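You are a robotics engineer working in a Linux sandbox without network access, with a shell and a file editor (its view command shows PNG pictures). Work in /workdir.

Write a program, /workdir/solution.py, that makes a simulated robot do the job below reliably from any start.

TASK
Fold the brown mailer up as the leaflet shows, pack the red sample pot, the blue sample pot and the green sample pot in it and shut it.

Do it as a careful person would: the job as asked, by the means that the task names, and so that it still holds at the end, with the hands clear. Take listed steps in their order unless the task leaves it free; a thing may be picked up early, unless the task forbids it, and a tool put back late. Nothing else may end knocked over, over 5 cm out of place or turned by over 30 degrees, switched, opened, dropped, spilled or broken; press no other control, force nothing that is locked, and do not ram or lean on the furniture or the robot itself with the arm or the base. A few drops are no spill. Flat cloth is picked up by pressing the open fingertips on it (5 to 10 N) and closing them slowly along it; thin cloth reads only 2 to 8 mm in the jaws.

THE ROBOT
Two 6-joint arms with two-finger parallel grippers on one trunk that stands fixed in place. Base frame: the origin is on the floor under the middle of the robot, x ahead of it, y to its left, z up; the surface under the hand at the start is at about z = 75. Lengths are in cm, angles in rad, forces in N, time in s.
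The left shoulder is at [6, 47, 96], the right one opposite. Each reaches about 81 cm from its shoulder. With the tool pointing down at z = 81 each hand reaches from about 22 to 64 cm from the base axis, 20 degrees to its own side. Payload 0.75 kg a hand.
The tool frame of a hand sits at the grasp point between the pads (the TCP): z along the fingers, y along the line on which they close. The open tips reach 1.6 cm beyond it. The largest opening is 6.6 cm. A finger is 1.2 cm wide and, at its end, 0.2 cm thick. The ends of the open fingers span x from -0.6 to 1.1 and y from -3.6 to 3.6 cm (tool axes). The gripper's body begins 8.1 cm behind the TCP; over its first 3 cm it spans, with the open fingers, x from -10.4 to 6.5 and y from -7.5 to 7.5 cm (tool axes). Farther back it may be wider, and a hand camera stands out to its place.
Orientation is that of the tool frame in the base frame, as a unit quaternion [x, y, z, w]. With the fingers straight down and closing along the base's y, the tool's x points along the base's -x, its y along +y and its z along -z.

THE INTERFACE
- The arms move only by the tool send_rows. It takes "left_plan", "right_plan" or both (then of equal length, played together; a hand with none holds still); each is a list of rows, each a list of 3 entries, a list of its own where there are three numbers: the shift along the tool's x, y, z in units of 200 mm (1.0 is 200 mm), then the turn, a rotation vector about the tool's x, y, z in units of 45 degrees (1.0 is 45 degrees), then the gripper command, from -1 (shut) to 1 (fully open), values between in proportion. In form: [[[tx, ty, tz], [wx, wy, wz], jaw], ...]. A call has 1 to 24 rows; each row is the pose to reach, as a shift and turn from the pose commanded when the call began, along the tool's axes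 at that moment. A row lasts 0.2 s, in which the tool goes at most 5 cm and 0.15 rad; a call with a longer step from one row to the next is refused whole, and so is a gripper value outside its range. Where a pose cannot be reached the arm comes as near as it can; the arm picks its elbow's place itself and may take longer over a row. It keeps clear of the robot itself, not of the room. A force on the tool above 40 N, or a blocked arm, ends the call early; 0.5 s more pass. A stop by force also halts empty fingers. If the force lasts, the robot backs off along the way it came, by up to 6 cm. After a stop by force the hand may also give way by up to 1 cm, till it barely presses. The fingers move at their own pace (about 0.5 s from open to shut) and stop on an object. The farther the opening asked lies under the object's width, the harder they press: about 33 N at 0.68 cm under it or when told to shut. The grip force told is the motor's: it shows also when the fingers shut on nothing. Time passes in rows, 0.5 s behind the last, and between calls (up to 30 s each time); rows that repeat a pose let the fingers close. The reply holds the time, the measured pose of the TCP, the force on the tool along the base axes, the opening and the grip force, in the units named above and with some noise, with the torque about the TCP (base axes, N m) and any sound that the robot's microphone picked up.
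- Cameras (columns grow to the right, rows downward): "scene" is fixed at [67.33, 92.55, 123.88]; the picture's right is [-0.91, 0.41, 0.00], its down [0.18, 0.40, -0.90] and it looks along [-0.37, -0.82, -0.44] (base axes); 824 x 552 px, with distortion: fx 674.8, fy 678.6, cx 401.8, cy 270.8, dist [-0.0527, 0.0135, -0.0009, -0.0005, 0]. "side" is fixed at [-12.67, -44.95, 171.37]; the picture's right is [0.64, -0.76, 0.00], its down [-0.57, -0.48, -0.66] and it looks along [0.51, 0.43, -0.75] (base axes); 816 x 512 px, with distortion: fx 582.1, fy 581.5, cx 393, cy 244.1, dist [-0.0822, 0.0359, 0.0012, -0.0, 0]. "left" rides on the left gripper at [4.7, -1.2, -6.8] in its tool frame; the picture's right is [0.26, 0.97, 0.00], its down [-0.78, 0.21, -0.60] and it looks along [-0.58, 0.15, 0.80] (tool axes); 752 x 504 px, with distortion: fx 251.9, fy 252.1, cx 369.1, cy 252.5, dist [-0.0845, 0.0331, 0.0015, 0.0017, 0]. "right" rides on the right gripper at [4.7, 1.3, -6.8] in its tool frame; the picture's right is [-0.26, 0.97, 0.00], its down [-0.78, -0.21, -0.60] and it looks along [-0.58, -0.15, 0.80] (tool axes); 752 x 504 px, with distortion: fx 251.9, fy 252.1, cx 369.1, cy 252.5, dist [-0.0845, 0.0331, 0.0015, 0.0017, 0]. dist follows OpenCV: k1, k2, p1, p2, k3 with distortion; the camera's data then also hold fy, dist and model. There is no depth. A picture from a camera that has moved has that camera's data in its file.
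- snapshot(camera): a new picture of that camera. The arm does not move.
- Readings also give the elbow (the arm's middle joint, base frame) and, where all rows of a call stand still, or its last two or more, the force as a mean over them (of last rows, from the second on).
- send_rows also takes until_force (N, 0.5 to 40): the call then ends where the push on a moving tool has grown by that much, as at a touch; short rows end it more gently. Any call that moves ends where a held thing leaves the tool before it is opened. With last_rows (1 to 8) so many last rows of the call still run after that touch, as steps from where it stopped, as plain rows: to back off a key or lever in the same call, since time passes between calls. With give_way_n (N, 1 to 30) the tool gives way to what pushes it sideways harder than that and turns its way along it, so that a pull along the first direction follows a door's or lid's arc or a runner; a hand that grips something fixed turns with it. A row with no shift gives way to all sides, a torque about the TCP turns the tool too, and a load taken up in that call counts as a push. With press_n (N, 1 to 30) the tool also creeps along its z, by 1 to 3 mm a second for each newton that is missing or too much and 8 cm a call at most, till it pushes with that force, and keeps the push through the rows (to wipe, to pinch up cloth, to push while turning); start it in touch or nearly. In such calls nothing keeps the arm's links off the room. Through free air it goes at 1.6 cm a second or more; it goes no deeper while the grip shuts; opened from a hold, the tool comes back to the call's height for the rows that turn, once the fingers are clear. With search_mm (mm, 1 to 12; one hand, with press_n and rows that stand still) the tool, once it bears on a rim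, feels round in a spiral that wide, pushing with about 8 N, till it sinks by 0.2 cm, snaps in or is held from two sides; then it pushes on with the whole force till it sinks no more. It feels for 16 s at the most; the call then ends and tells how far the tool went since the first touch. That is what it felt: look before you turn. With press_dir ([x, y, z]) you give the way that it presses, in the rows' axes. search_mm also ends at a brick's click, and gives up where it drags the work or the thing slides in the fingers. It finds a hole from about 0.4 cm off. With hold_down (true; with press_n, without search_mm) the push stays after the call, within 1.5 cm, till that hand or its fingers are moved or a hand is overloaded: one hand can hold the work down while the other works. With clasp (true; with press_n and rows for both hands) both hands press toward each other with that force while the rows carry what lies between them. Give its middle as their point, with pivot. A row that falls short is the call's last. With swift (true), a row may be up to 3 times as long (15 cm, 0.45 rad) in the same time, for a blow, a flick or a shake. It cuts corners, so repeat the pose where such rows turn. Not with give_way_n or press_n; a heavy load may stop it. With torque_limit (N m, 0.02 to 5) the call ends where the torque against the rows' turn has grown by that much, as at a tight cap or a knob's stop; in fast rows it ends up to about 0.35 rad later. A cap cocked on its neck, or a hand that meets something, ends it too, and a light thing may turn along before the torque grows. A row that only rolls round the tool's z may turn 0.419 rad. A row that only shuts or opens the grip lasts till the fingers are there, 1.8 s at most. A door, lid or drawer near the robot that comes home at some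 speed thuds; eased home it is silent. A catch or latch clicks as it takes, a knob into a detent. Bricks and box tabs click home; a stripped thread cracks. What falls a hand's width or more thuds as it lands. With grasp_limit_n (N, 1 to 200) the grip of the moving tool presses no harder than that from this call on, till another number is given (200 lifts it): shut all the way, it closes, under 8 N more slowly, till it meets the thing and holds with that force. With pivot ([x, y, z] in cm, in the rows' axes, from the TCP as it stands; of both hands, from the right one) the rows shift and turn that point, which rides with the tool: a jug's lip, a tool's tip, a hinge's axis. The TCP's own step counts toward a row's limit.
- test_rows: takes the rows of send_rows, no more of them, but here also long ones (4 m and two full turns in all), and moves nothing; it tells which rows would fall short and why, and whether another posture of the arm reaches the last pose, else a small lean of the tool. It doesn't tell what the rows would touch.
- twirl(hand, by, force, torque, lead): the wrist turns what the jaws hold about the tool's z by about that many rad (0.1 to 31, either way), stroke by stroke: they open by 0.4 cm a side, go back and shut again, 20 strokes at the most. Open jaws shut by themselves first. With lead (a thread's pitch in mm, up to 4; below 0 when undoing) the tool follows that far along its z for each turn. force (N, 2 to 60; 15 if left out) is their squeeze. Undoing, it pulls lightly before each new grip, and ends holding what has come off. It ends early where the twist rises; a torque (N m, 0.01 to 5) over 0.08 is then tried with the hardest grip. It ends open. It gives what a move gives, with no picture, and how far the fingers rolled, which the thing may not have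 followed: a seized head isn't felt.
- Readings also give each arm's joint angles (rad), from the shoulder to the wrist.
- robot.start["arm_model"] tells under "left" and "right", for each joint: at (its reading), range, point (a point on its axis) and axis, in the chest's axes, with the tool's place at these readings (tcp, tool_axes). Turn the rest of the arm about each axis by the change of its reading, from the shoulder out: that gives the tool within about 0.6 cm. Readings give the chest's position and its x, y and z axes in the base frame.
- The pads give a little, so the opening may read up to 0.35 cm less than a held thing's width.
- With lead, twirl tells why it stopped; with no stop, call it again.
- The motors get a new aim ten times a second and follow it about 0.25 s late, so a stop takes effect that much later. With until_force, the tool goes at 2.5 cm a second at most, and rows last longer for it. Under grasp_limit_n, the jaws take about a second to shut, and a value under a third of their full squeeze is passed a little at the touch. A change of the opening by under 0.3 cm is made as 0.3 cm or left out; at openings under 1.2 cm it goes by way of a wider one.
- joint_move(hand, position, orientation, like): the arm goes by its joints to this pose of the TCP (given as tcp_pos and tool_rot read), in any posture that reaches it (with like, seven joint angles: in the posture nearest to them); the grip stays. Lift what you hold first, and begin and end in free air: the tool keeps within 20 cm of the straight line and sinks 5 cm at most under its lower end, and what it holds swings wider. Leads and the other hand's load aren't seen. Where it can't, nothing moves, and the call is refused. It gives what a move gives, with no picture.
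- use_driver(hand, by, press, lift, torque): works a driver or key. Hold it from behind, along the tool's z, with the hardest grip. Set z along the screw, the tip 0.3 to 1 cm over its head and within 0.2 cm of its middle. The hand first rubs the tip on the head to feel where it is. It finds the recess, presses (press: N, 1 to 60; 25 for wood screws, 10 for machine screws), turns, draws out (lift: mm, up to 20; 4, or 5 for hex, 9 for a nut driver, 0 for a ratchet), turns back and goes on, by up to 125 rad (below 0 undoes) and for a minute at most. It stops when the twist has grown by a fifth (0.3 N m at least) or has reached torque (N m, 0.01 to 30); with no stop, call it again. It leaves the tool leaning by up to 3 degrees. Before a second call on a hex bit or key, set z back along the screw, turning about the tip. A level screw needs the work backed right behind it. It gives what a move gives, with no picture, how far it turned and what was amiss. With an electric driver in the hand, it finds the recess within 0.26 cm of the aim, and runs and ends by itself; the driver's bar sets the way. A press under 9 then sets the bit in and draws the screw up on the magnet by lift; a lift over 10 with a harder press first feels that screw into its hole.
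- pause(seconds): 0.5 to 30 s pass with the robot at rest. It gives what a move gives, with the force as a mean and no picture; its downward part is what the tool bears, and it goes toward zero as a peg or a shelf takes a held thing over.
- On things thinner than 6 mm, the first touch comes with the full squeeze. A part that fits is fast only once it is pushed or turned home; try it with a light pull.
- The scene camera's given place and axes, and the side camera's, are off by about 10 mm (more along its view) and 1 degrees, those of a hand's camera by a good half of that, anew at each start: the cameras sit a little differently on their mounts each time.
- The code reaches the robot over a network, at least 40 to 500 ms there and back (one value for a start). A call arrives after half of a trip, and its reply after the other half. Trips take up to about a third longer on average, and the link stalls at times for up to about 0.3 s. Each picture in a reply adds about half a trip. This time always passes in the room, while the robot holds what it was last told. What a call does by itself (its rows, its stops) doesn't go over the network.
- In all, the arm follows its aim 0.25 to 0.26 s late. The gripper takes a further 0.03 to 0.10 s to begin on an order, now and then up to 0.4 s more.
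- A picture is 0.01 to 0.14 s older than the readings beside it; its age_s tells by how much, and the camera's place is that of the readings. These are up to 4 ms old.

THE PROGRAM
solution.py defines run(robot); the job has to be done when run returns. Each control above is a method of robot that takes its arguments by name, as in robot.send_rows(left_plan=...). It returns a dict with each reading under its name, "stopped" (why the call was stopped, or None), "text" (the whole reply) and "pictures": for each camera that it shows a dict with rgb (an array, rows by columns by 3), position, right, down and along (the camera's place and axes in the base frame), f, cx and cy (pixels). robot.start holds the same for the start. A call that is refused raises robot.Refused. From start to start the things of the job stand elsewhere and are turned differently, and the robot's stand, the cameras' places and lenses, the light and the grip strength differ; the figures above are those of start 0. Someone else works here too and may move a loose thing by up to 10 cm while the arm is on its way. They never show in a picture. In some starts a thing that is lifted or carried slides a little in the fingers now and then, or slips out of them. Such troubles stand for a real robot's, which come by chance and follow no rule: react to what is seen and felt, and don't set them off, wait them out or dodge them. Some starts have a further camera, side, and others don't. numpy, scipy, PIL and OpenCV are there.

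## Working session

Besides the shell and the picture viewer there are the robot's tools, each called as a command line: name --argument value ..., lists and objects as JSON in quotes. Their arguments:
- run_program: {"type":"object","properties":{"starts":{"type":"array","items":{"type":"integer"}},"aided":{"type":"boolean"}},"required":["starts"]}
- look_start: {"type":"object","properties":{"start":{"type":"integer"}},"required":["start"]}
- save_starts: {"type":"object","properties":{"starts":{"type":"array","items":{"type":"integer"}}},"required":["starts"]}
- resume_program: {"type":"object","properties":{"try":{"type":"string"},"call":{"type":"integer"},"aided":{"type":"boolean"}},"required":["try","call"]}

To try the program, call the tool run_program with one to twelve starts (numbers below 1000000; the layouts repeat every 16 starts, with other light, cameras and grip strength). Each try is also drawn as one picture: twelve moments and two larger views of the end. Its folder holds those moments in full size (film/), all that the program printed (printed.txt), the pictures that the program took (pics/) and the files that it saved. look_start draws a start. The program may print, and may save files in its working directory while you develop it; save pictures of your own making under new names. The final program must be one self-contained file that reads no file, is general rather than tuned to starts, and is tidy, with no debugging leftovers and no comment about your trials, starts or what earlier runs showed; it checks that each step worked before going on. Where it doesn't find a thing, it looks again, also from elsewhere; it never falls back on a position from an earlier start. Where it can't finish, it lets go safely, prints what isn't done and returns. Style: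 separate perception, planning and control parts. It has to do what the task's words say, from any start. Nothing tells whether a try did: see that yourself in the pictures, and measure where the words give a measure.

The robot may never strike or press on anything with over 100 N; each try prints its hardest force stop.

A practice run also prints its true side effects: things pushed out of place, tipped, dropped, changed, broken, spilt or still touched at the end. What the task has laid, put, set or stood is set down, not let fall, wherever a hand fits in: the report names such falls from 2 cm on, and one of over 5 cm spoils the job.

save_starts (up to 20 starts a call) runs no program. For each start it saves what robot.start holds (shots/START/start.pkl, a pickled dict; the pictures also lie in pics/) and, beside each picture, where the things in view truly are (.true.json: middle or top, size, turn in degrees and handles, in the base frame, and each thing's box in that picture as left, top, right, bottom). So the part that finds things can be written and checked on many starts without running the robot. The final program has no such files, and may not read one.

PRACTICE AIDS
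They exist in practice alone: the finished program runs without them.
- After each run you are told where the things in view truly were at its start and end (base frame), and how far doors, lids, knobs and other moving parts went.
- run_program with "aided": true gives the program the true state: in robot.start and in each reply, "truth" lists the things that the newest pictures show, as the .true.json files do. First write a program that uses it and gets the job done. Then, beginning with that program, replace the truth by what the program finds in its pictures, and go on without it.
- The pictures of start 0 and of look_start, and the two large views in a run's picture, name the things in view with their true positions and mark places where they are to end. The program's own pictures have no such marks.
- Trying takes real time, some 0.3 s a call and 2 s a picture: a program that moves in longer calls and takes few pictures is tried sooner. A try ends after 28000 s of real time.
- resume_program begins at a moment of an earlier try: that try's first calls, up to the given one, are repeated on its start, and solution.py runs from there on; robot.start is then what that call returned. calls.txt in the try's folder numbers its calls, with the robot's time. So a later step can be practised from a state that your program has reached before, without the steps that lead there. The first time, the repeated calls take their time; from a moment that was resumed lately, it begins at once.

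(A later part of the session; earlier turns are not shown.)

```bash
cd /workdir; cat dev/harness.py; cat dev/ed.py; grep -n "def strip_holds" -A12 src/d_plan.py; sed -n 298,370p src/f_job.py
```

```text
"""runs stages of the job with logging; saves a state after each for resuming"""
import sys,traceback
sys.path.insert(0,'/workdir/dev')
from dv import *
import job
TRUE={'front':'front wall','back':'back wall','lid':'lid','tuck':'tuck flap'}
for w in HANDS: TRUE.update({w+' back ear':w+' back ear',w+' front ear':w+' front ear',w+' wing':w+' lid wing',w+' outer':w+' outer wall',w+' top':w+' wall top',w+' inner':w+' inner wall'})
def short(k): return ''.join(x[0] for x in k.split()) if ' ' in k else k
def angs(A): return ' '.join(f'{short(k)}={v:.0f}' for k,v in A.items() if abs(v)>1.4)
class Spy:
    def __init__(s,robot): s.r=robot; s.start=robot.start; s.Refused=robot.Refused; s.n=0; s.truth={}; s.t=0
    def __getattr__(s,name):
        def f(**kw):
            try: r=getattr(s.r,name)(**kw)
            except s.Refused as e:
                print('  REFUSED',name,str(e)[:80],*( [kw['hand'],G['job'].hands[kw['hand']].readings(),np.array(kw['like'])[JOINTS],'other',G['job'].room.other(G['job'].hands[kw['hand']]).readings()] if name=='joint_move' else [])); raise
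            s.n+=1; s.t=r.get('time_s',s.t)
            for t in r.get('truth') or []: s.truth[t['name'].replace('brown mailer ','')]=t; t['n']=s.n
            if 'press_n' in kw and G.get('presstext',0)<2: G['presstext']=G.get('presstext',0)+1; print('  PRESS',r['text'][:600].replace('\n',' | '))
            if name!='snapshot':
                extra=[l for l in r['text'].split('\n') if l and not l.startswith(('left_','right_','chest','time_s','left joints','right joints','stopped','stops so far'))]
                if extra or r['stopped']: print(f'  [{s.n}] {name}',r['stopped'],[e[:150] for e in extra])
            return r
        return f
G=dict(pic=0,verbose=False)
def tru():
    s=G['spy']; t=s.truth.get('brown mailer')
    if not t: return ''
    return f"TRUE {t['centre']} {t['yaw']+90} tilt{t['tilt']} "+angs({k:s.truth[v]['now'] for k,v in TRUE.items() if v in s.truth and 'now' in s.truth[v]})
def save(v,m,cam=None,tag=''):
    G['pic']+=1; cv2.imwrite(f"o{G['pic']:03d}.jpg",cv2.putText(draw(v,m,cam),f"{G['pic']} {tag}",(5,20),0,0.7,(255,255,0),2)[...,::-1])
def say(hand,tag=''):
    j=G['job']; M=j.mailer.place; R=M[:3,:3].T
    print(f"  [{G['spy'].n}] {tag} {hand.name[0]} tip",apply(inverse(M),hand.tip()[:3,3]).round(1),'err',(R@hand.error()).round(1),'felt',(R@hand.felt()).round(0),'w',hand.width())
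def snap(*cams):
    j=G['job']
    for c in cams:
        v=j.view(j.hands[c]) if c in HANDS else j.link.view(c); save(v,j.mailer,tag=c)
    print('  ',tru())
def wrap(owner,name,after):
    f=getattr(owner,name)
    def g(*a,**k):
        r=f(*a,**k)
        try: after(r,*a,**k)
        except Exception as e: print('  HOOK',name,repr(e)[:150])
        return r
    setattr(owner,name,g)
def after_fit(f,views,guess,*a,**k):
    if sys._getframe(2).f_code.co_name not in ('find_blank','mailer_stays','locate_camera') and not G.get('allfits'): return
    if k.get('camera_slack') is LOOSE_CAMERA:
        if f.match<=0.96 or f.edges<=110: print(f'  poor shot {f.match:.2f} {f.edges}'); save(views[0],f.mailer,f.cameras[0],'shot')
        return
    for v,c in zip(views,f.cameras): save(v,f.mailer,c)
    pickle.dump((views,guess,a,k),open(f"fit{G['pic']:03d}.pkl",'wb')) if G.get('keep') else None
    print(f"  [{G['spy'].n}] fit#{G['pic']} m={f.match:.2f} e={f.edges}",xyh(f.mailer.place).round(1),angs(f.mailer.angles),'|',tru())
def after_look(f,view,*a):
    save(view,f.mailer,f.cameras[0]); pickle.dump((view,a),open(f"look{G['pic']:03d}.pkl",'wb')) if G.get('keep') else None
    print(f"  [{G['spy'].n}] look#{G['pic']} m={f.match:.2f} e={f.edges}",xyh(f.mailer.place).round(1),'z%.1f'%(f.mailer.place[2,3]+0.15),'tilt',tilt(f.mailer.place),angs(f.mailer.angles),'|',tru())
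def instrument():
    wrap(job,'fit_mailer',after_fit)
    wrap(job,'recognise',after_look)
    wrap(job,'fit_offsets',lambda r,*a: print('  offsets',*[np.degrees(o).round(1) for o in r[0].values()],xyh(r[1]),'misfit %.1f'%r[2].max(),'|',tru()))
    wrap(job.Room,'choose_place',lambda r,*a,**k: print('  place',xyh(r[0])))
    wrap(job.Hand,'follow',lambda r,h,*a,**k: say(h,sys._getframe(2).f_code.co_name[:9]) if G['verbose'] else None)
    wrap(job.Hand,'grip',lambda r,h: say(h,'grip F=%.0f'%h.read('grip_force')))
def go(robot,stages,state=None,verbose=False,keep=False):
    sys.stdout=open('log.txt','w',buffering=1); spy=G['spy']=Spy(robot); G['verbose']=verbose; G['keep']=keep; instrument()
    if state:
        j,spy.n,spy.truth=pickle.load(open(state,'rb')); j.link.robot=spy; j.link.reply=robot.start
    else: j=Job(spy)
    G['job']=j
    for i,st in enumerate(stages):
        t0=time.process_time()
        try: exec(st,dict(globals(),j=j,L=j.left,R=j.right)) if isinstance(st,str) else st(j)
        except Exception as e:
            tb=traceback.extract_tb(e.__traceback__); print('FAILED',st,repr(e),[f'{t.name}:{t.lineno}' for t in tb[2:]])
            j.link.robot=None; pickle.dump((j,spy.n,spy.truth),open('fail.pkl','wb')); j.link.robot=spy
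            try: snap('scene')
            except Exception: pass
            return
        j.link.wait(0.5); j.link.robot=None; rep=j.link.reply; pickle.dump((j,spy.n,spy.truth),open(f's{spy.n}.pkl','wb')); j.link.robot=spy
        print(f'== {st if isinstance(st,str) else st.__name__} done: call {spy.n} t={spy.t:.0f} cpu={time.process_time()-t0:.0f}')
def tilt(T): return np.degrees(np.arcsin([T[2,0],T[2,1]])).round(1)
def hs(h): print('   hand rot err',np.degrees(G['job'].mailer.place[:3,:3].T@difference(h.way.pose,h.tip())[3:]).round(1),'fit tilt',tilt(G['job'].mailer.place),'z %.1f'%G['job'].mailer.place[2,3],'w',h.width(),h.read('grip_force'))
def steps(first=0,last=99,tries=1):
    """the job's steps as stages"""
    def stage(i):
        def f(j):
            name,step=j.steps()[i]
            if tries==1: step()
            elif not j.attempt(step,tries): raise Trouble('gave up')
        f.__name__=f'step{i}'; return f
    return [stage(i) for i in range(first,min(last+1,15))]
wrap(job.Job,'leave_flap',lambda r,*a: None) if 0 else None
def before(owner,name,f0):
    f=getattr(owner,name)
    def g(*a,**k):
        try: f0(*a,**k)
        except TimeoutError: raise
        except Exception as e: print('  HOOK',name,repr(e)[:150])
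        return f(*a,**k)
    setattr(owner,name,g)
def peek(j,h,*a):
    if G['verbose']: hs(h); snap('scene')
before(job.Job,'let_go',peek)
before(job.Hand,'let_up',lambda h: peek(None,h))
def watch(hand,ways,cams,every=2,**k):
    """follows a path in pieces, with pictures"""
    for i in range(0,len(ways),every): hand.follow(ways[i:i+every],**k); say(hand,f'w{i}'); snap(*cams)
_leave=job.Job.leave_flap
def leave_flap(h,ways):
    say(h,'pinched F=%.1f'%h.read('grip_force')); snap(h.name) if G['verbose'] else None
    _leave(h,ways)
job.Job.leave_flap=staticmethod(leave_flap)
def lock_test(j,side):
    h=j.hand_on(side); snap(h.name); say(h,'before')
    h.squeeze(8); say(h,'sq F=%.1f'%h.read('grip_force')); snap(h.name)
    for f in (8,14,20,26):
        h.change(push=-f*UP,rest=3); say(h,f'push{f} F=%.1f'%h.read('grip_force')); snap(h.name)
    h.squeeze(200); say(h,'full F=%.1f'%h.read('grip_force')); snap(h.name)
    h.change(push=np.zeros(3)); j.let_go(h); j.look_from(side)
def tail(side):
    def f(j):
        j.roll_strip(side); assert j.mailer.rolled(side); j.room.mailer=j.mailer.folded(strip_shape(side,90,270))
        if not j.latched(side): j.press_strip(side); snap(j.hand_on(side).name)
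    f.__name__=f'tail{side}'; return f
def loud(j): G['verbose']=True
def calm(j): G['verbose']=False
def log(h,tag):
    say(h,tag+' F=%.1f %s'%(h.read('grip_force'),h.read('contact_force'))); j=G['job']; save(j.view(h),j.mailer,tag=tag); T=G['spy'].truth
    print('       ',[T[k]['now'] for k in ('back wall',h.name+' back ear',h.name+' outer wall',h.name+' wall top',h.name+' inner wall')])
_change=job.Hand.change
def change(h,*a,**k):
    if sys._getframe(1).f_code.co_name=='settle': open('settle.txt','a').write(repr((G['spy'].n,h.name,h.q.tolist(),(h.q-h.joints()).tolist(),h.drift.tolist(),h.motors.tolist(),h.readings().tolist()))+'\n')
    _change(h,*a,**k)
job.Hand.change=change
_settle=job.Hand.settle
def settle(h,tol=0.15):
    e0=h.error(); n=G['spy'].n; v=G['verbose']; G['verbose']=False; _settle(h,tol); G['verbose']=v; who=sys._getframe(1).f_code.co_name
    open('settle.txt','a').write(repr((-G['spy'].n,h.name,h.q.tolist(),(h.q-h.joints()).tolist(),h.drift.tolist(),h.motors.tolist(),h.readings().tolist()))+'\n')
    if np.linalg.norm(h.error())>0.4: print(f'  [{n}] settle {who} {e0.round(1)} -> {h.error().round(1)} in {G["spy"].n-n}')
job.Hand.settle=settle
def on_trouble(j):
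    e=sys.exc_info()[1]; spy=G['spy']
    if e is None: return
    print(f'  !! [{spy.n}] t={spy.t:.0f}','>'.join(t.name for t in traceback.extract_tb(e.__traceback__)[1:]))
    j.link.robot=None; pickle.dump((j,spy.n,spy.truth),open(f't{spy.n}.pkl','wb')); j.link.robot=spy
    if j.mailer is not None: snap('scene')
    if spy.t>G.get('tmax',1e9): raise TimeoutError
before(job.Job,'clear_hands',on_trouble)
def limit(t):
    def tmax(j): G['tmax']=t
    return tmax
def brief():
    s=G['spy']; t=s.truth.get('brown mailer')
    return '' if not t else f"{t['centre'][:2]} {t['yaw']+90} t{t['tilt']} "+angs({k:s.truth[v]['now'] for k,v in TRUE.items() if v in s.truth and 'now' in s.truth[v]})
def trace(r,link,control,**k):
    j=G.get('job')
    if j is None or j.mailer is None or control=='joint_move': return
    names=[]; f=sys._getframe(2)
    while f and len(names)<2:
        if f.f_code.co_filename.endswith('job.py') and f.f_code.co_name not in('follow','change','shift','play','wait'): names.append(f.f_code.co_name)
        f=f.f_back
    M=j.mailer.place; R=M[:3,:3].T; s=''
    for h in j.hands.values():
        if h.name+'_plan' in k: G['last']=h.name
    h=j.hands[G.get('last','left')]; v=lambda x,n=1: ' '.join(f'{a:.{n}f}' for a in x)
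    open('trace.txt','a').write(f"{G['spy'].n} {'<'.join(names)} {h.name[0]} [{v(apply(inverse(M),h.tip()[:3,3]))}] e[{v(R@h.error())}] p[{v(R@h.way.push,0)}] w{h.width():.2f} F{h.read('grip_force'):.0f} f[{v(h.read('contact_force'),0)}] | {brief()}\n")
wrap(job.Link,'call',trace)
def true_angles():
    s=G['spy']; return {k:s.truth[v]['now'] for k,v in TRUE.items() if v in s.truth and 'now' in s.truth[v]}
def cheat(j): j.room.mailer=j.mailer.folded(true_angles())

def fixing(j):
    """gross errors of a look are told and put right"""
    rec=job.recognise
    def recognise(view,guesses,hinges,freedom):
        f=rec(view,guesses,hinges,freedom); s=G['spy']; A=f.mailer.angles
        T={k:s.truth[v]['now'] for k,v in TRUE.items() if v in s.truth and 'now' in s.truth[v] and s.truth[v]['n']==s.n}
        bad={k:(round(A[k]),v) for k,v in T.items() if k in hinges and abs(A[k]-v)>(9 if k in('front','back') else 18) and not k.endswith(('top','inner'))}
        for w in HANDS:
            if w+' top' in hinges and w+' top' in T and w+' inner' in T and abs(A[w+' top']+A[w+' inner']-T[w+' top']-T[w+' inner'])>22:
                bad|={k:(round(A[k]),T[k]) for k in (w+' top',w+' inner')}
        if bad and f.match>0.95: print('  WRONG',bad); f=f._replace(mailer=f.mailer.folded({k:v for k,(_,v) in bad.items()}))
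        return f
    job.recognise=recognise
def watching(j):
    """a picture at every other station of the back ears and the rolls"""
    fo=job.Hand.follow
    def follow(h,*a,**k):
        fo(h,*a,**k); f=sys._getframe(1)
        try:
            if f.f_code.co_name=='insist':
                G['st']=G.get('st',0)+1; up=f.f_back; top=up.f_back
                if G['st']%2 and (up.f_code.co_name=='roll_strip' or top.f_code.co_name=='push_ear' and top.f_locals['end']>0 and h.name=='right'): h.link.robot.snapshot(camera=h.name)
        except Exception as e: print('  HOOK watching',repr(e)[:150])
    job.Hand.follow=follow
"""tiny edit helpers for the src files"""
import glob
def find(t):
    c=[(p,open(p).read()) for p in sorted(glob.glob('/workdir/src/*.py'))]; c=[(p,s) for p,s in c if t in s]
    assert len(c)==1 and c[0][1].count(t)==1,(t,[(p,s.count(t)) for p,s in c]); return c[0]
def rep(a,b):
    p,s=find(a); open(p,'w').write(s.replace(a,b))
def span(s,head):
    i=s.index(head); i=s.rfind('\n',0,i)+1; ind=len(s[i:])-len(s[i:].lstrip(' ')); j=s.index('\n',i)+1; end=j
    while j<len(s):
        k=s.find('\n',j); k=len(s) if k<0 else k+1; l=s[j:k]
        if l.strip():
            if len(l)-len(l.lstrip(' '))<=ind: break
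            end=k
        j=k
    return i,end
def fn(head,new):
    """replaces the def that starts with head"""
    p,s=find(head); i,j=span(s,head); open(p,'w').write(s[:i]+new.strip('\n')+'\n'+s[j:])
def drop(head):
    p,s=find(head); i,j=span(s,head); open(p,'w').write(s[:i]+s[j:].lstrip('\n'))
def after(head,new):
    p,s=find(head); i,j=span(s,head); gap='\n' if new.strip('\n').startswith(' ') else '\n\n'; open(p,'w').write(s[:j]+gap+new.strip('\n')+'\n'+s[j:])
def show(*heads):
    for head in heads: p,s=find(head); i,j=span(s,head); print(s[i:j])
456:def strip_holds(end):
457-    """Ways for the right hand to pin the flat right strip down; for the back wall it keeps out of the wing's way."""
458-    spots = ((19.5, 24), (20.5, 32)) if end > 0 else ((17.2, 24), (20.5, 32))
459-    return [[Way(pose(leaning(90, lean), [0, -v, z])) for z in (5, CARD)] for v, lean in spots]
460-
461-
462-def edge_lift(edge, inward, length, angle):
463-    """The outer finger's pad against a flat flap's edge, once friction has lifted the flap by this angle."""
464-    R = leaning(np.degrees(np.arctan2(inward[1], inward[0])), 10, -90)
465-    c, s = cos_sin(angle)
466-    outward, onward = UP * s - inward * c, UP * c + inward * s
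467-    pad = edge + inward * length + outward * (length - np.interp(angle, [60, 90], [0, 0.5]))
468-    push = onward * np.interp(angle, [0, 35], [0, 1.5]) - outward * np.interp(angle, [10, 60], [2.5, 1.0])
        self.link.wait(25)
        hand.follow(back[:-2], step=1.0)
        self.link.wait(3)
        hand.follow(back[-2:-1])
        hand.change(width=4, rest=3)
        hand.follow(back[-1:])

    def raise_wall(self, end):
        """Folds the front or back wall up by its left ear, while the right hand pins the blank down."""
        wall, ear = END_NAMES[end], ear_name(end, 1)
        paths = [[ear_grasp(end, 0, 50, out=4.5, width=3), ear_grasp(end, 0, 50), *wall_swing(end, 0), *wall_return(end)],
                 [ear_lift(end, angle) for angle in (0, 45, 95)]]
        towing = [lid_hold(1)] if self.mailer.angles["back"] > 60 else []
        if self.mailer.angles[wall] < 70:
            work = Work(self.right, strip_holds(end), self.left, paths, towing)
            self.pin(self.slide((37, 18, 0) if end > 0 else (43, 19, -10), work))
            self.look(self.left)
            for _ in range(3):
                if self.mailer.angles[ear] + self.mailer.angles[wall] < 35:
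                    self.lift_ear(end)
            if self.mailer.angles[ear] + self.mailer.angles[wall] < 35:
                raise Trouble(f"the {ear} does not come up")
            self.swing_wall(end)
            self.right.let_up()
            self.park(self.right)
            self.look(self.left)
        if self.mailer.angles[wall] < 70:
            raise Trouble(f"the {wall} wall does not stay up")

    # ---- holding and carrying the mailer by its front wall

    def take_hold(self, hand, hold, goal):
        """Takes the front wall between the fingers, in a posture that serves at the goal too."""
        self.reach(hand, [*placed(self.mailer.place, hold), Way(goal @ hold[-1].pose, 0.0)])
        if not 0.1 < hand.grip() < 0.7:
            raise Trouble("the fingers missed the front wall")
        self.holder = hand

    def carrying(self, goal):
        """The holder's path with the mailer to a place, just clear of the table."""
        grip = inverse(self.mailer.place) @ self.holder.way.pose
        grip[:3, :3] = fingers_along(grip[:3, 2] * [0, 1, 1], grip[:3, 1] * [1, 0, 0])
        return [Way(shifted(place, 0.7 * UP) @ grip, 0.0) for place in (self.mailer.place, *self.room.slide_route(goal), goal)]

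    def carry(self, goal):
        hand = self.holder
        hand.follow(self.carrying(goal), step=1.2, turn=0.06)
        hand.settle(0.2)
        hand.shift(-0.8 * UP, step=0.3)
        hand.settle(0.35)
        self.room.mailer, self.held_at = self.mailer.placed(goal), goal
        if hand.width() < 0.1:
            self.holder = None
            raise Trouble("the mailer slipped out of the fingers")

    def put_down(self, spot):
        """Sets the held mailer down at a spot or, where its hand cannot get there, close to where it is."""
        hand = self.holder
        reachable = self.room.margin(hand, self.carrying(spot), hand.q, None) > -0.2
        self.carry(spot if reachable else self.room.resting_place(self.mailer.place))
        self.let_go(hand)
        self.room.mailer = self.mailer.folded(lying_flat(self.mailer.angles))

    def move_to(self, spot):
        """Brings the standing mailer to a spot on the table, with a hand and a hold that have room at both places."""
        def margin(option):
            hand, hold = option
            path = [*placed(self.mailer.place, hold), Way(spot @ hold[-1].pose, 0.0)]
            return min(self.room.best_posture(hand, path)[1], card_gap(hold, self.mailer.angles), 0.6)
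        hand, hold = max(((self.hand_on(side), hold) for side in SIDE_NAMES
                          for hold in balanced_holds(side) + aside_holds(side)), key=margin)
        self.park(self.room.other(hand))
        self.take_hold(hand, hold, spot)
```

```bash
cd /workdir; cat src/d_plan.py | sed -n 1,340p
```

```text
# ======================================================================================
# Planning
# ======================================================================================

# One station of a hand's path: its tip frame, its opening and the force it should give there.
Way = namedtuple("Way", "pose width push", defaults=(OPEN, np.zeros(3)))
# One hand keeps the mailer in one of the holds while the other follows the paths; the unheld ones need no hold.
Work = namedtuple("Work", "holder holds worker paths unheld", defaults=((),))
POT_GRIP, POT_OPENING, POT_LOOSE = 1.8, 5.6, 4.6


def placed(place, ways):
    """Ways given in the mailer's frame, in the base frame."""
    return [Way(place @ way.pose, way.width, place[:3, :3] @ way.push) for way in ways]


def eased(ways):
    return [Way(way.pose, way.width) for way in ways]


def between(a, b, share):
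    return Way(blend(a.pose, b.pose, share), a.width + share * (b.width - a.width), a.push + share * (b.push - a.push))


def subdivide(first, ways, step, turn):
    """The path from first through the ways, in steps no longer than these (cm, rad)."""
    steps = []
    for a, b in zip([first, *ways], ways):
        distance, angle = apart(a.pose, b.pose)
        count = int(max(1, np.ceil(distance / step), np.ceil(angle / turn)))
        steps += [between(a, b, (i + 1) / count) for i in range(count)]
    return steps


def shortest_route(nodes, weights, passable):
    """The cheapest chain of passable links from the first node to the second, or None."""
    nodes = np.array(nodes)
    costs = np.linalg.norm((nodes[:, None] - nodes[None]) * weights, axis=2)
    costs += 0.1 * costs[0, 1] + 1e-6
    checked = set()
    for _ in range(600):
        lengths, before = dijkstra(costs, indices=0, return_predecessors=True)
        if np.isinf(lengths[1]):
            break
        chain = [1]
        while chain[0]:
            chain.insert(0, before[chain[0]])
        for link in zip(chain, chain[1:]):
            if link not in checked and not passable(*nodes[list(link)]):
                costs[link] = costs[link[::-1]] = np.inf
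                break
            checked.add(link)
        else:
            return list(nodes[chain[1:]])
    return None


def level_route(start, goal, gap):
    """Spots (x, y, heading) that lead from start to goal with room to spare, as gap tells it."""
    ends, weights = np.array([start, goal]), np.array([1, 1, 0.35])
    rooms = np.array([gap(end) for end in ends])

    def clear(spot):
        away = np.linalg.norm((ends - spot) * weights, axis=1)
        return gap(spot) > min(2.0, *(rooms + 0.2 * away - 0.4))

    def passable(a, b):
        return all(map(clear, np.linspace(a, b, int(np.linalg.norm((b - a) * weights)) + 2)))

    if passable(*ends):
        return list(ends)
    chance = np.random.default_rng(0)
    for spread in (4, 8):
        nodes = start + (goal - start) * chance.uniform(size=(150, 1)) + chance.normal(size=(150, 3)) * [spread, spread, 12]
        route = shortest_route([*ends, *filter(clear, nodes)], weights, passable)
        if route:
            return [start, *route]
    raise Trouble("no free way over the table")


def halfway(start, goal):
    """A posture near the middle between two in which the wrist is not stretched out."""
    return max((start + (goal - start) * share for share in (0.5, 0.4, 0.6, 0.3, 0.7)),
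               key=lambda q: min(abs(q[4]), BENT_WRIST))


def straight_legs(arm, start, goal):
    """A move of the joints, cut into legs on which the tool swings little from its straight line."""
    path = np.array([apply(arm.forward(q), -TIP[:3, 3]) for q in np.linspace(start, goal, 9)])
    swing = np.linalg.norm(path - np.linspace(path[0], path[-1], 9), axis=1).max()
    if swing < 12 and path[:, 2].min() > min(path[0, 2], path[-1, 2]) - 3 and np.abs(goal - start).max() < 2.2:
        return [goal]
    middle = halfway(start, goal)
    return straight_legs(arm, start, middle) + straight_legs(arm, middle, goal)


def platform_gap(balls):
    x, _, z, r = balls.T
    return (np.hypot(np.maximum(x - PLATFORM_FRONT, 0), np.maximum(z - PLATFORM_TOP, 0)) - r).min()


class Room:
    """What is known to stand on the table, and how the arms keep clear of it."""
    FAR, NEAR, ENOUGH = 67.0, 67.0, 1.5
    cooler = None

    def __init__(self, hands):
        self.hands = hands
        self.mailer, self.board, self.pots = None, None, {}

    def other(self, hand):
        return next(h for h in self.hands.values() if h is not hand)

    def cooler_gaps(self, points):
        """How far the points are from the water cooler, a box with a bowed front."""
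        if self.cooler is None:
            return np.full(len(points), np.inf)
        x, y, z = apply(inverse(self.cooler), points).T
        return np.max([np.hypot(np.minimum(x - 18.5, 0), y) - 21.5, np.abs(y) - 12.5, z - 27], 0)

    def fixed_gap(self, balls, fingers=True):
        """How far the spheres are from the table, the robot's platform, the pots and the things beyond them."""
        x, y, z, r = balls.T
        solid = np.ones(len(r), bool) if fingers else r > 1
        gaps = [(z - r - TABLE)[solid], platform_gap(balls) - 0.5, self.cooler_gaps(balls[:, :3]) - r]
        for pot in self.pots.values():
            beside = np.maximum(np.hypot(x - pot[0], y - pot[1]) - POT_RADIUS, 0)
            gaps.append(np.hypot(beside, np.maximum(z - pot[2], 0)) - r)
        edge = -25 if self.board is None else self.board[:, 1].mean() - 22
        gaps.append(np.linalg.norm(np.maximum([39 - x, y - edge, z - TABLE - 28], 0), axis=0) - r)
        return min(gap.min() for gap in gaps)

    @staticmethod
    def ball_gap(balls, others):
        return (cdist(balls[:, :3], others[:, :3]) - balls[:, 3:] - others[:, 3]).min()

    def free_gap(self, hand, width, alone=False):
        """A function that tells how far the arm is from everything in a posture; alone, the other arm doesn't count."""
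        others, card = self.other(hand).balls(), cKDTree(self.mailer.points())

        def gap(q):
            balls = hand.arm.balls(q, width)
            return min(self.fixed_gap(balls), np.inf if alone else self.ball_gap(balls, others) - 0.5,
                       (card.query(balls[:, :3])[0] - balls[:, 3]).min() - 0.4)
        return gap

    def route(self, hand, goal, width):
        """Postures that lead the arm to the goal through free air, with as much room to spare as can be had."""
        arm, gap = hand.arm, self.free_gap(hand, width)
        ends = [(arm.forward(q)[:3, 3], gap(q)) for q in (hand.q, goal)]
        farthest = np.max([(self.FAR, self.NEAR), arm.extent(hand.q) + 1, arm.extent(goal) + 1], 0)

        def clear(q, care):
            tip = arm.forward(q)[:3, 3]
            needed = min(4 * care, *(room - 0.3 + 0.2 * care * np.linalg.norm(tip - end) for end, room in ends))
            return gap(q) > needed and np.all(arm.extent(q) < farthest + 5 * (1 - care))

        def passable(a, b, care):
            count = int(np.abs(b - a) @ [55, 50, 45, 14, 22, 12] / 3) + 2
            return all(clear(a + (b - a) * share, care) for share in (np.arange(1, count) * 0.618) % 1)

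        if passable(hand.q, goal, 1.0):
            return [goal]
        nodes, chance = [], np.random.default_rng(0)
        for q in (hand.q, goal):
            T = arm.forward(q)
            for rise, back in ((6, 0), (12, 0), (22, 0), (0, 7), (6, 7), (14, 10)):
                nodes += arm.postures(shifted(T, rise * UP - back * T[:3, 2]))
            for lift, bend in ((0.2, 0.1), (0.5, 0.45), (0.8, 0.7), (1.1, 0.9), (0.8, 0.3), (1.3, 0.7)):
                nodes += [np.r_[q[:3] + [0, -lift, bend], wrist[3:]] for wrist in (hand.q, goal)]
        for spread, care in ((0.5, 1.0), (1.0, 0.85), (1.0, 0.65), (1.5, 0.4)):
            shares = chance.uniform(size=(60, 1))
            nodes += list(hand.q + (goal - hand.q) * shares + [0, -0.25, -0.15, 0, 0, 0]
                          + spread * chance.normal(size=(60, 6)) * [0.3, 0.35, 0.35, 0.5, 0.5, 0.5])
            free = [q for q in nodes if hand.within_limits(q) > 0.05 and abs(q[4]) > BENT_WRIST and clear(q, care)]
            route = shortest_route([hand.q, goal, *free], np.array([2, 2, 2, 1, 1, 0.7]), partial(passable, care=care))
            if route:
                return route
        raise Trouble(f"no free way for the {hand.name} arm")

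    def margin(self, hand, ways, q, others, slack=0.0):
        """The least margin (cm) to obstacles and joint limits on a path begun in posture q."""
        least, last, ahead = np.inf, ways[0], [ways[0], *subdivide(ways[0], ways[1:], 5.0, 0.3)]
        while ahead:
            following = hand.posture(ahead[0].pose, q)
            if following is None:
                return -np.inf
            if np.abs(following - q).max() > 0.6:
                if np.max(np.divide(apart(last.pose, ahead[0].pose), (1.5, 0.09))) < 1:
                    return -np.inf
                ahead.insert(0, between(last, ahead[0], 0.5))
                continue
            q, last = following, ahead.pop(0)
            balls = hand.arm.balls(q, last.width)
            least = min(least, 15 * hand.within_limits(q), 7 * abs(q[4]) - 0.5, 5 * (q[2] - BENT_ELBOW),
                        self.fixed_gap(balls, fingers=False), platform_gap(balls) - slack,
                        self.FAR - np.max(balls[:, 0] + balls[:, 3]),
                        np.inf if others is None else self.ball_gap(balls, others))
        return least

    def best_posture(self, hand, ways, others=None, slack=0.0):
        """The posture in which to begin a path, and the path's margin."""
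        options = [(q, self.margin(hand, ways, q, others, slack)) for q in hand.arm.postures(ways[0].pose)]

        def merit(option):
            q, margin = option
            return min(margin, self.ENOUGH) - 0.02 * np.abs(q - hand.q).sum() - 0.3 * max(abs(q[3]), abs(q[5]), 2.1)
        return max(options, key=merit, default=(None, -np.inf))

    def footprint_gap(self, angles):
        """A function that tells how far the mailer, so folded, is from the other things at any place."""
        local = Mailer(np.eye(4), angles).points()[::2]
        things = [at_height(polygon_grid(self.board, 0.8), TABLE + BOARD)]
        things += [pot + [*np.multiply(cos_sin(a), POT_RADIUS), -z] for pot in self.pots.values()
                   if not self.in_mailer(pot) for a in range(0, 360, 30) for z in (0, 1.5)]
        tree = cKDTree(np.vstack(things))

        def gap(place):
            x, y, z = (points := apply(place, local)).T
            high = z > TABLE + 2
            return min(tree.query(points, distance_upper_bound=6)[0].min() - 0.4, self.FAR + 4 - x.max(),
                       np.min(x[high] - PLATFORM_FRONT, initial=np.inf), x.min() - 12, self.cooler_gaps(points).min())
        return gap

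    def work_margin(self, place, work, hold, needed):
        """The least margin of a piece of work with the mailer at about this place; ends early below needed."""
        taking = [*placed(set_down(place), hold), Way(place @ hold[-1].pose, hold[-1].width)]
        q, least = self.best_posture(work.holder, taking, slack=self.ENOUGH)
        if least < needed:
            return least
        holding = work.holder.arm.balls(work.holder.posture(place @ hold[-1].pose, q), hold[-1].width)
        for path, others in [*((path, holding) for path in work.paths), *((path, None) for path in work.unheld)]:
            least = min(least, self.best_posture(work.worker, placed(place, path), others, self.ENOUGH)[1])
            if least < needed:
                break
        return least

    def resting_place(self, near):
        """The nearest place at which the mailer can stand flat on the table, clear of the other things."""
        gap = self.footprint_gap(self.mailer.angles | lying_flat(self.mailer.angles))
        shifts = sorted(((dx, dy, 0) for dx in range(-6, 7) for dy in range(-4, 13)), key=np.linalg.norm)
        return next((place for shift in shifts if gap(place := on_table(*spot_of(near) + shift)) > 0.8), set_down(near))

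    def choose_place(self, liked, shape, work, tilt=np.eye(4), staying=0.3):
        """The place and the hold that leave the work enough margin, near the liked (x, y, heading).

        The mailer stays where it is unless another place is better by staying."""
        gap, here = self.footprint_gap(shape), spot_of(self.mailer.place)

        def cost(spot):
            return 0.04 * np.linalg.norm((spot - liked) * [1, 1, 0.3]) - staying * (spot is here)

        def best_of(spots, best):
            for spot in sorted(spots, key=cost):
                needed, place = max(best[0] + cost(spot), 0.0), on_table(*spot) @ tilt
                if needed >= self.ENOUGH:
                    break
                free = min(self.ENOUGH, gap(place))
                for hold in work.holds if free > max(needed, 0.5) else []:
                    margin = min(free, self.work_margin(place, work, hold, needed))
                    if margin > needed:
                        best, needed = (margin - cost(spot), spot, hold), margin
            return best
        coarse = product(range(-8, 9, 2), np.arange(-9, 17, 1.5), range(-28, 29, 7))
        best = best_of([here, *np.add(liked, list(coarse))], (-np.inf, None, None))
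        if best[1] is None:
            raise Trouble("no room to work on the mailer")
        if best[1] is not here:
            best = best_of(best[1] + np.multiply(list(product((-1, 0, 1), repeat=3)), (1, 0.75, 3.5)), best)
        return on_table(*best[1]) @ tilt, best[2]

    def slide_route(self, goal):
        """Places through which the mailer slides to the goal without meeting the other things.

        It goes tipped as it is at that end of the way at which it is tipped more."""
        gap, tipped = self.footprint_gap(self.mailer.angles), min(self.mailer.place, goal, key=lambda T: T[2, 2])
        tilt = inverse(set_down(tipped)) @ tipped
        spots = level_route(spot_of(self.mailer.place), spot_of(goal), lambda spot: gap(on_table(*spot) @ tilt))
        return [on_table(*spot) @ tilt for spot in spots]

    def drag_leg(self, goal):
        """The first places of a slide, as far as the blank may go unwatched: it strays by a share of its way."""
        gap, (start, *places) = self.footprint_gap(self.mailer.angles), self.slide_route(goal)
        leg, count = [start], 0
        for place in places:
            for step in subdivide(Way(leg[-1]), [Way(place)], 1.0, 0.04):
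                count += 1
                if count > max(4, 3 * gap(step.pose)):
                    return [*leg, step.pose]
            leg.append(place)
        return leg

    def drag_path(self, hand, places):
        """The tip poses that drag the blank through these places, from the spot on it that leaves most room.

        Close to its shoulder the arm is too stiff to press gently."""
        middle, options = blend(places[0], places[-1], 0.5), []
        for spots, best in ((TURNING_SPOTS, self.ENOUGH), (SLIDING_SPOTS, 0.2)):
            for press in drag_presses(hand.arm, middle, spots):
                path = [place @ press for place in places]
                margin = self.best_posture(hand, [Way(T) for T in (shifted(path[0], 4 * UP), *path)])[1]
                reach = min(np.linalg.norm(T[:2, 3] - hand.arm.shoulder[:2]) for T in path)
                options.append((min(margin, card_gap([Way(press)], self.mailer.angles), 0.3 * (reach - 28), best), path))
        return max(options, key=lambda option: option[0])[1]

    def pot_route(self, hand, goal):
        """Tip poses that take a held pot upright, at its present height, to above the goal."""
        start, free = hand.way.pose, self.free_gap(hand, 2 * POT_RADIUS)

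        def tip(spot):
            return pose(rot_z(np.radians(spot[2])) @ start[:3, :3], [*spot[:2], start[2, 3]])

        def gap(spot):
            q = hand.posture(tip(spot), hand.q)
            return -np.inf if q is None or abs(q[4]) < 0.15 else free(q)
        turn = np.degrees(difference(goal, start)[5])
        return [tip(spot) for spot in level_route(np.r_[start[:2, 3], 0], np.r_[goal[:2, 3], turn], gap)]

    def in_mailer(self, point):
        u, v, _ = apply(inverse(self.mailer.place), point)
        return abs(u) < HALF_DEPTH and abs(v) < HALF_WIDTH

    def packed(self, colour):
        return colour in self.pots and self.in_mailer(self.pots[colour])

    def pot_top(self, point):
        """The middle of the lid of a pot that stands at this point: in the mailer, on the board or on the table."""
        floor = CARD if self.in_mailer([*point[:2], TABLE]) else BOARD if self.depth_in_board(point) > 0 else 0
        return np.array([*point[:2], TABLE + floor + POT_HEIGHT])

    def without(self, *colours):
        """The room as it is once these pots are out of the way."""
        room = copy(self)
        room.pots = {name: pot for name, pot in self.pots.items() if name not in colours}
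        return room

    def depth_in_board(self, point):
        return -np.inf if self.board is None else cv2.pointPolygonTest(
            np.float32(self.board), tuple(map(float, point[:2])), True)
```

```bash
cd /workdir; cat src/d_plan.py | sed -n 341,670p
```

```text
    def transfer(self, hand, pot, releases, needed):
        """The path from a grasp of the pot to one of the releases that leaves most margin, if more than needed."""
        gap, best = self.free_gap(hand, POT_OPENING, alone=True), (needed, None)
        for release in releases:
            for turn in (0, -20, 20, -40, 40, -60, -80):
                grasp = pose(rot_z(np.radians(turn)) @ release[:3, :3], pot - POT_GRIP * UP)
                ways = [Way(shifted(grasp, rise * UP), POT_OPENING) for rise in (6, 0, 8)] + setting_down(release)
                q, margin = self.best_posture(hand, ways)
                if margin > best[0]:
                    margin = min(margin, gap(q), gap(hand.posture(grasp, q)) + 0.3, self.ENOUGH) - 0.002 * abs(turn)
                    best = max(best, (margin, ways), key=lambda option: option[0])
            if best[0] > self.ENOUGH - 0.3:
                break
        return best[1]

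    def choose_transfer(self, colour):
        """The hand that moves a pot next, and its path: the left into the mailer, else the right to within its reach."""
        room, (left, right) = self.without(colour), self.hands.values()
        pot, release = self.pots[colour], self.mailer.place @ pot_release(colour)
        for needed in (0.6, 0.1):
            if ways := room.transfer(left, pot, [release], needed - 0.25):
                return left, ways
            for spot in self.handover_spots():
                azimuth = np.degrees(np.arctan2(*(spot - right.arm.shoulder)[1::-1]))
                releases = [pose(leaning(azimuth - turn, lean), spot - POT_GRIP * UP)
                            for lean in (5, 18, 30, 42) for turn in (0, 30)]
                if room.transfer(left, spot, [release], needed) and (ways := room.transfer(right, pot, releases, needed)):
                    return right, ways
        raise Trouble(f"no hand gets the {colour} pot to the mailer")

    def handover_spots(self):
        """Free spots for a pot within the reach of both hands, the handiest first."""
        card = cKDTree(self.mailer.points()[:, :2])
        spots = [(x, y) for x in np.arange(26, 49, 2.0) for y in np.arange(-14, 14, 2.0)]
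        spots = [spot for spot in spots if abs(self.depth_in_board(spot)) > 3 and card.query(spot)[0] > 5.5
                 and all(np.linalg.norm(pot[:2] - spot) > 7 for pot in self.pots.values())]
        return [self.pot_top(spot) for spot in sorted(spots, key=lambda spot: np.linalg.norm(np.subtract(spot, (33, 1))))]

    def blinds(self, hand, balls):
        """The spheres that may stand before a hand's camera."""
        pots = [[*(pot - UP * POT_HEIGHT / 2), 2.8] for pot in self.pots.values()]
        return np.vstack([balls[:FINGER_BALLS], self.other(hand).balls(), *pots])

    def viewpoints(self, hand, points, azimuths, leans, distances, count):
        """Free postures from which the hand's camera sees the most of these points, each with the share that it sees."""
        gap, chance, found = self.free_gap(hand, OPEN), np.random.default_rng(0), []
        for _ in range(100 * count):
            sight = leaning(chance.uniform(*sorted(azimuths)), chance.uniform(*leans), chance.uniform(-180, 180))
            R = sight @ rot_y(np.radians(14))
            T = pose(R, points.mean(0) - sight[:, 2] * chance.uniform(*distances) - R @ hand.mount[:3, 3])
            for q in hand.arm.postures(T):
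                if (hand.within_limits(q) > 0.08 and abs(q[4]) > BENT_WRIST and hand.arm.extent(q)[1] < self.NEAR
                        and gap(q) > 3.5):
                    x, y, z = apply(inverse(T @ hand.mount), points).T
                    hidden = out_of_sight((T @ hand.mount)[:3, 3], points, self.blinds(hand, hand.arm.balls(q, OPEN)))
                    found.append((np.mean((np.abs(x) < 1.35 * z) & (np.abs(y) < 0.95 * z) & ~hidden), q))
            if len(found) >= 3 * count:
                break
        return sorted(found, key=lambda pair: -pair[0])[:count]


def telling_postures(hand, options, target, count):
    """The postures whose pictures of the target tell most about the joints' offsets."""
    def information(q):
        _, points, axes = hand.arm.chain(q)
        J = np.c_[np.cross(axes, target - points), axes].T
        J = np.c_[J, np.eye(6)[:, [0, 1, 5]]] / sigmas_of(0.1, 0.4)[:, None]
        return J.T @ J
    known, chosen = np.diag(np.r_[np.full(6, 400.0), 1e-2, 1e-2, 1.0]), [hand.q]
    for _ in range(count):
        options = [q for q in options if np.abs(q - chosen[-1]).max() > 0.4] or options
        chosen.append(max(options, key=lambda q: np.linalg.slogdet(known + information(q))[1]
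                          - 0.05 * np.abs(q - chosen[-1]).sum()))
        known = known + information(chosen[-1])
    return chosen[1:]


# ---- paths, in the mailer's frame

TIPPED = 13
# Fingertips turn the blank best on a side strip, whose narrow panels rub the table close to them.
TURNING_SPOTS = [(u, v, lean) for u, lean in ((0, 0), (-1.8, 0), (1.8, 0), (1.8, -14)) for v in (-15.9, 15.9)]
SLIDING_SPOTS = [(9, 0, 0), (18, 0, 0), (0, 0, 0)]


def card_gap(ways, angles):
    """How far the gripper, but for its fingertips, keeps from the mailer's raised panels."""
    card = Mailer(np.eye(4), angles).points()
    tree = cKDTree(np.vstack([card[card[:, 2] > 1], -100 * UP]))
    balls = np.vstack([gripper_balls(way.pose, way.width) for way in ways])
    return (tree.query(balls[:, :3])[0] - balls[:, 3])[balls[:, 3] > 0.6].min() - CARD / 2


def drag_presses(arm, place, spots):
    """Two fingertips on these spots (u, v, lean), across the arm, so that its softest joint lets both bear alike."""
    shoulder = apply(inverse(place), arm.shoulder)
    return [pose(leaning(np.degrees(np.arctan2(v - shoulder[1], u - shoulder[0])), lean), [u, v, CARD]) for u, v, lean in spots]


def dragging(path):
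    """The steps of fingertips that slide the blank along a path of tip poses (base frame).

    The blank only turns while it slides, so a turn is made with strokes to and fro, and the wrist winds up first."""
    winding = np.clip(0.7 * difference(path[-1], path[0])[5], -0.05, 0.05)
    path, poses = [path[0], *(nudged(T, np.r_[np.zeros(5), winding]) for T in path[1:])], []
    for a, b in zip(path, path[1:]):
        distance, angle = apart(a, b)
        strokes = int(np.ceil(max(0, 35 * angle - distance - 1) / 5))
        count = int(max(distance / 0.7, 10 * strokes, angle / 0.04)) + 1
        for share in np.arange(1, count + 1) / count:
            T = blend(a, b, share)
            poses.append(shifted(T, T[:3, 0] * 1.25 * (1 - np.cos(2 * np.pi * strokes * share))))
    return [Way(T) for T in poses]


def strip_holds(end):
    """Ways for the right hand to pin the flat right strip down; for the back wall it keeps out of the wing's way."""
    spots = ((19.5, 24), (20.5, 32)) if end > 0 else ((17.2, 24), (20.5, 32))
    return [[Way(pose(leaning(90, lean), [0, -v, z])) for z in (5, CARD)] for v, lean in spots]


def edge_lift(edge, inward, length, angle):
    """The outer finger's pad against a flat flap's edge, once friction has lifted the flap by this angle."""
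    R = leaning(np.degrees(np.arctan2(inward[1], inward[0])), 10, -90)
    c, s = cos_sin(angle)
    outward, onward = UP * s - inward * c, UP * c + inward * s
    pad = edge + inward * length + outward * (length - np.interp(angle, [60, 90], [0, 0.5]))
    push = onward * np.interp(angle, [0, 35], [0, 1.5]) - outward * np.interp(angle, [10, 60], [2.5, 1.0])
    return Way(pose(R, pad + R[:, 1] * np.sign(R[2, 1]) * OPEN / 2), OPEN, push)


def ear_lift(end, angle):
    return edge_lift(np.array([8.3 * end, HALF_WIDTH + EAR, 0]), np.array([0, -1.0, 0]), EAR, angle)


def ear_grasp(end, wall, ear, out=0.0, width=0.0):
    """The fingers round the left ear of a wall, with the wall and the ear at these angles."""
    (c, s), (ce, se), (cs, ss) = cos_sin(wall), cos_sin(ear), cos_sin(30)
    up_wall, off_wall = np.array([end * c, 0, s]), np.array([-end * s, 0, c])
    along_ear = ce * np.array([0, 1.0, 0]) + se * off_wall
    z, x = -cs * along_ear - ss * up_wall, ss * along_ear - cs * up_wall
    tip = np.array([HALF_DEPTH * end, HALF_WIDTH, CARD / 2]) + 2.3 * up_wall + (1.9 + out) * along_ear
    return Way(pose(np.c_[x, np.cross(z, x), z], tip), width)


def wall_swing(end, beyond):
    """Swings a wall by its ear from beyond this angle far over the base, so that it springs back to upright."""
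    stations = ((15, 54), (30, 50), (45, 43), (60, 32), (75, 18), (90, 0), (105, -15), (120, -25), (135, -32),
                (150, -36), (165, -38), (175, -39))
    return [ear_grasp(end, wall, ear) for wall, ear in stations if wall > beyond + 5]


def wall_return(end):
    """Brings the wall back upright and leaves its ear a little raised."""
    return [*wall_swing(end, 80)[-2::-1], ear_grasp(end, 90, 30), ear_grasp(end, 90, 15),
            ear_grasp(end, 90, 15, out=7, width=4)]


def tipping(side, angles):
    """The motion that raises one side of the mailer, and the creases that the table bends on the other.

    Ears that still stick out keep the outer wall under them flat."""
    if angles[part_name(-side, "outer")] > 45:
        return turn_about(np.array([0, -side * STRIP_HINGE, 0]), [side, 0, 0], TIPPED), {}
    return turn_about(np.array([0, -side * (STRIP_HINGE + WALL), 0]), [side, 0, 0], TIPPED), strip_shape(-side, 0, TIPPED)


def approach(way, distance):
    """A way and the one before it, from which the fingers come straight on."""
    return [way._replace(pose=shifted(way.pose, -distance * way.pose[:3, 2]), push=np.zeros(3)), way]


def wall_hold(side, v, lean, roll):
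    """The hand on this side takes the front wall between its fingers."""
    return approach(Way(pose(leaning(-90 * side, lean, roll), [-HALF_DEPTH, v, 3.5]), 3.5), 5.5)


def balanced_holds(side):
    """Holds near the line about which the tipped mailer balances."""
    return [wall_hold(side, 0.8, 40, 180), wall_hold(side, 0.8, 35, 0)]


def aside_holds(side):
    """Holds that leave the other side of the mailer free."""
    return [wall_hold(side, v * side, lean, 180) for v, lean in ((3, 35), (3, 42), (4, 24), (5.3, 10))]


def flap_fold(hinge, outward, inward, R, crease):
    """One fingertip pushes a flap over, while the other keeps behind the panel that it hangs on."""
    ways = []
    for angle in range(-40, 141, 15):
        (c, s), radius = cos_sin(angle), np.interp(angle, [95, 140], [3.5, 3.0])
        offset = radius * s + np.interp(angle, [70, 110], [-0.35, 0.2])
        width = max(1.4, offset + np.interp(angle, [100, 135], [1.2, 0.4]))
        push = 0.6 * crease_moment(max(angle, 0), crease) / radius * (inward * max(c, 0) - outward * s)
        ways.append(Way(pose(R, hinge + outward * radius * c + inward * (offset - width / 2)), width, push))
    return [*approach(ways[0], 5), *ways[1:]]


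def ear_fold(end, side, wall, lean=64):
    """Folds an ear in, and at the end brings its wall upright from this angle."""
    foot = np.array([HALF_DEPTH * end, HALF_WIDTH * side, 0])
    ways = flap_fold(foot + 2.7 * UP, np.array([0, side, 0]), np.array([-end, 0, 0]), leaning(-90 * side, lean), crease=5.6)
    return [placed(turn_about(foot, [0, end, 0], np.interp(i, [9, 13], [90 - wall, 0])), [way])[0] for i, way in enumerate(ways)]


def on_inner_wall(side, outer, inner, u, radius):
    """A point on the face of the inner wall that lay on the table, and the way in which it is pushed."""
    frame = Mailer(np.eye(4), strip_shape(side, outer, inner)).frames[part_name(side, "inner")]
    return apply(frame, [u, side * (STRIP_HINGE + WALL + STRIP_TOP + radius), -CARD / 2]), frame[:3, 2]


def strip_raise(side, lean=70):
    """Shut fingers go under a side strip and bend it up over the base."""
    ways = []
    for outer, inner in ((-6, -6), (8, 10), (20, 27), (35, 48), (50, 70), (65, 92), (78, 112), (90, 132), (92, 155)):
        point, onward = on_inner_wall(side, outer, inner, -1.5, 4.2)
        tip = point - onward * np.interp(inner, [0, 60], [1.8, 0.3])
        ways.append(Way(pose(leaning(-90 * side, lean), tip), 0.0, onward * crease_moment(max(outer, 0), 12) / 10.5))
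    return [ways[0]._replace(pose=shifted(ways[0].pose, [0, 4.5 * side, 0.5])), *ways]


def roll_push(side, radius, outer, inner):
    """One fingertip pushes the inner wall over, this far from its crease, while the other keeps outside the outer wall."""
    point, onward = on_inner_wall(side, outer, inner, 0.6, np.interp(inner, [100, 230], [radius - 0.4, radius]))
    point = point - onward * np.interp(inner, [80, 120, 180], [0.8, 0.2, 0])
    beyond = STRIP_HINGE + WALL * cos_sin(outer)[0] + np.interp(inner, [195, 215, 250], [1.0, 0.6, 0.2])
    width = np.clip(beyond - point[1] * side, 1.4 if inner < 200 else 0, OPEN)
    inward = np.interp(outer, [50, 90], [0, 1.5]) * np.interp(inner, [205, 230], [1, 0])
    down = np.interp(inner, [110, 190, 230, 255], [0, 3, 2.5, 0]) * 3.9 / radius
    return Way(pose(leaning(0, 20, 180), point + [0, side * width / 2, 0]), width, np.array([0, -side * inward, -down]))


def strip_roll(side, outer=53, inner=84, tilt=27):
    """Rolls a side strip, raised to these angles, over the ears; the last two ways shut the fingers on it.

    One that is half rolled already is first pushed upright by the outer finger, with the hand tilted."""
    push = partial(roll_push, side, 4.8 if inner - outer < 70 else 4.1)
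    if inner - outer < 70:
        upright = max(inner + 105 - outer, 135)
        ways = [push(*station) for station in np.linspace((outer, inner), (90, upright), 6)]
        away = -on_inner_wall(side, outer, inner, 0, 0)[1]
        shifts = (2 * away + 4 * UP, 1.5 * away)
    else:
        upright, R, ways = min(inner + 88 - outer, 215), rot_exp([-side * np.radians(tilt), 0, 0]) @ leaning(0, 20, 180), []
        for angle in np.linspace(outer - 2, 90, 5):
            c, s = cos_sin(angle)
            pad = np.array([0.6, side * (STRIP_HINGE + 5.4 * c + 0.2), 5.4 * s])
            ways.append(Way(pose(R, pad - R[:, 1] * np.sign(R[1, 1]) * side * OPEN / 2), OPEN, np.array([0, -side * 2.5 * s, 0])))
        ways += [between(ways[-1], push(90, upright), share) for share in (0.35, 0.7, 1)]
        shifts = (np.array([0, side, 0]) - 4 * R[:, 2], np.array([0, side, 0]))
    ways += [push(90, angle) for angle in range(150, 271, 15) if angle > upright + 4]
    return [Way(shifted(ways[0].pose, shift), ways[0].width) for shift in shifts] + ways


def strip_grasp(side):
    """The fingers come down on both sides of a wall that is rolled in but not yet locked."""
    way = Way(pose(leaning(0, 20, 180), [0.6, side * (STRIP_HINGE - 0.9), 1.8]), 4.0)
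    return [Way(shifted(way.pose, height * UP), way.width) for height in (8.5, 5.5, 0)]


def pot_release(colour):
    """The tip's pose where a pot is set down; the pots stand staggered, so that the fingers have room."""
    u, v, azimuth, lean = {"red": (2.4, -3.2, -15, 24), "blue": (2.4, 3.2, 15, 24), "green": (-1.3, 0, 0, 11)}[colour]
    return pose(leaning(azimuth, lean, 180), [u, v, CARD + POT_HEIGHT - POT_GRIP])


def setting_down(release):
    return [Way(shifted(release, rise * UP), POT_LOOSE) for rise in (8, 0)]


LID_FOOT = np.array([HALF_DEPTH, 0, WALL + CARD / 2])


def lid_hold(side, lean=75, height=6.0):
    """The hand on this side takes the upright lid between its fingers, past the flat wing."""
    return approach(Way(pose(leaning(-90 * side, lean), LID_FOOT + [0, side * (WING_HINGE - 1.5), height]), 4.0), 8.5)


def wall_righting(back):
    """The open right hand forks the flat wing and swings the back wall from this angle to just past upright."""
    fork = approach(Way(pose(leaning(75, 75), LID_FOOT + [0, -10, 8.5]), 3.0), 5.5)
    stations = [placed(turn_about(np.array([HALF_DEPTH, 0, 0]), [0, 1, 0], 90 - angle), fork)
                for angle in (*np.linspace(back, 101, 4), 92)]
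    return [stations[0][0], *(way for _, way in stations), stations[-1][0]]


def wing_fold(side, lean=72):
    return flap_fold(LID_FOOT + [0, side * WING_HINGE, 6.3], np.array([0, side, 0]), np.array([-1, 0, 0]),
                     leaning(-90 * side, lean), crease=10.3)


def tuck_roll(lean=84):
    """The left hand takes the tuck flap from the side, turns it about its crease and half way back, and leaves."""
    crease = LID_FOOT + LID * UP
    grasp = Way(pose(leaning(-90, lean, 180), crease + [0, 5.8, 2.9]), 4.0)
    turns = [Way(turn_about(crease, [0, -1, 0], angle) @ grasp.pose, 0.0) for angle in (*range(0, 136, 15), 115, 95, 75)]
    return [*approach(grasp, 5), *turns, approach(turns[-1]._replace(width=3.5), 4)[0]]


def corner_pinch(angles, spare=0.0):
    """The fingers over the corner between the lid and the tuck flap; on an upright lid they come from the left."""
    frames, crease = Mailer(np.eye(4), angles).frames, PANELS["tuck"].hinge
    on_lid, on_tuck = (apply(frames[name], crease + [way, 0, -CARD / 2]) for name, way in (("lid", -3.2), ("tuck", 3.2)))
    middle = (on_lid + on_tuck) / 2
    R = fingers_along(middle - apply(frames["lid"], crease), on_lid - on_tuck)
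    R = R @ rot_y(np.radians(np.interp(angles["lid"], [0, 65], [-42, 0])))
    along, across = frames["lid"][:3, 0], frames["lid"][:3, 2]
    push = across * crease_moment(max(angles["lid"], 0), 16.5) / 10 - along * np.interp(angles["lid"], [30, 65], [4, 0])
    return Way(pose(R, middle), min(np.linalg.norm(on_lid - on_tuck) + spare, OPEN), push)


def lid_push(lid, lean, width, force):
    """One fingertip on the lid, the other out in front of it."""
    frame = Mailer(np.eye(4), {"back": 90, "lid": lid}).frames["lid"]
    R, (c, s) = leaning(0, lean, 90), cos_sin(lean)
    pad = apply(frame, PANELS["tuck"].hinge + [-3.2, 0, -CARD / 2])
    return Way(pose(R, pad - np.array([c, 0, s]) * width / 2), width, frame[:3, 2] * force)


def shutting(angles):
    """Pinches the tuck flap in, leads it behind the front wall, lets it go and presses the lid home."""
    over = corner_pinch(angles, spare=1.2)._replace(push=np.zeros(3))
    ways = [*approach(over, 5), *(corner_pinch(angles | {"tuck": tuck}) for tuck in np.linspace(angles["tuck"], 120, 4))]
    ways += [corner_pinch({"back": np.interp(lid, [0, 30], [angles["back"], 90]), "lid": lid, "tuck": 120})
             for lid in range(10, 71, 10)]
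    return ways + [lid_push(*station) for station in ((72, 28, 4.2, 3), (73, 18, 6.2, 3), (80, 15, 6.4, 4), (90, 15, 6.4, 8))]
```

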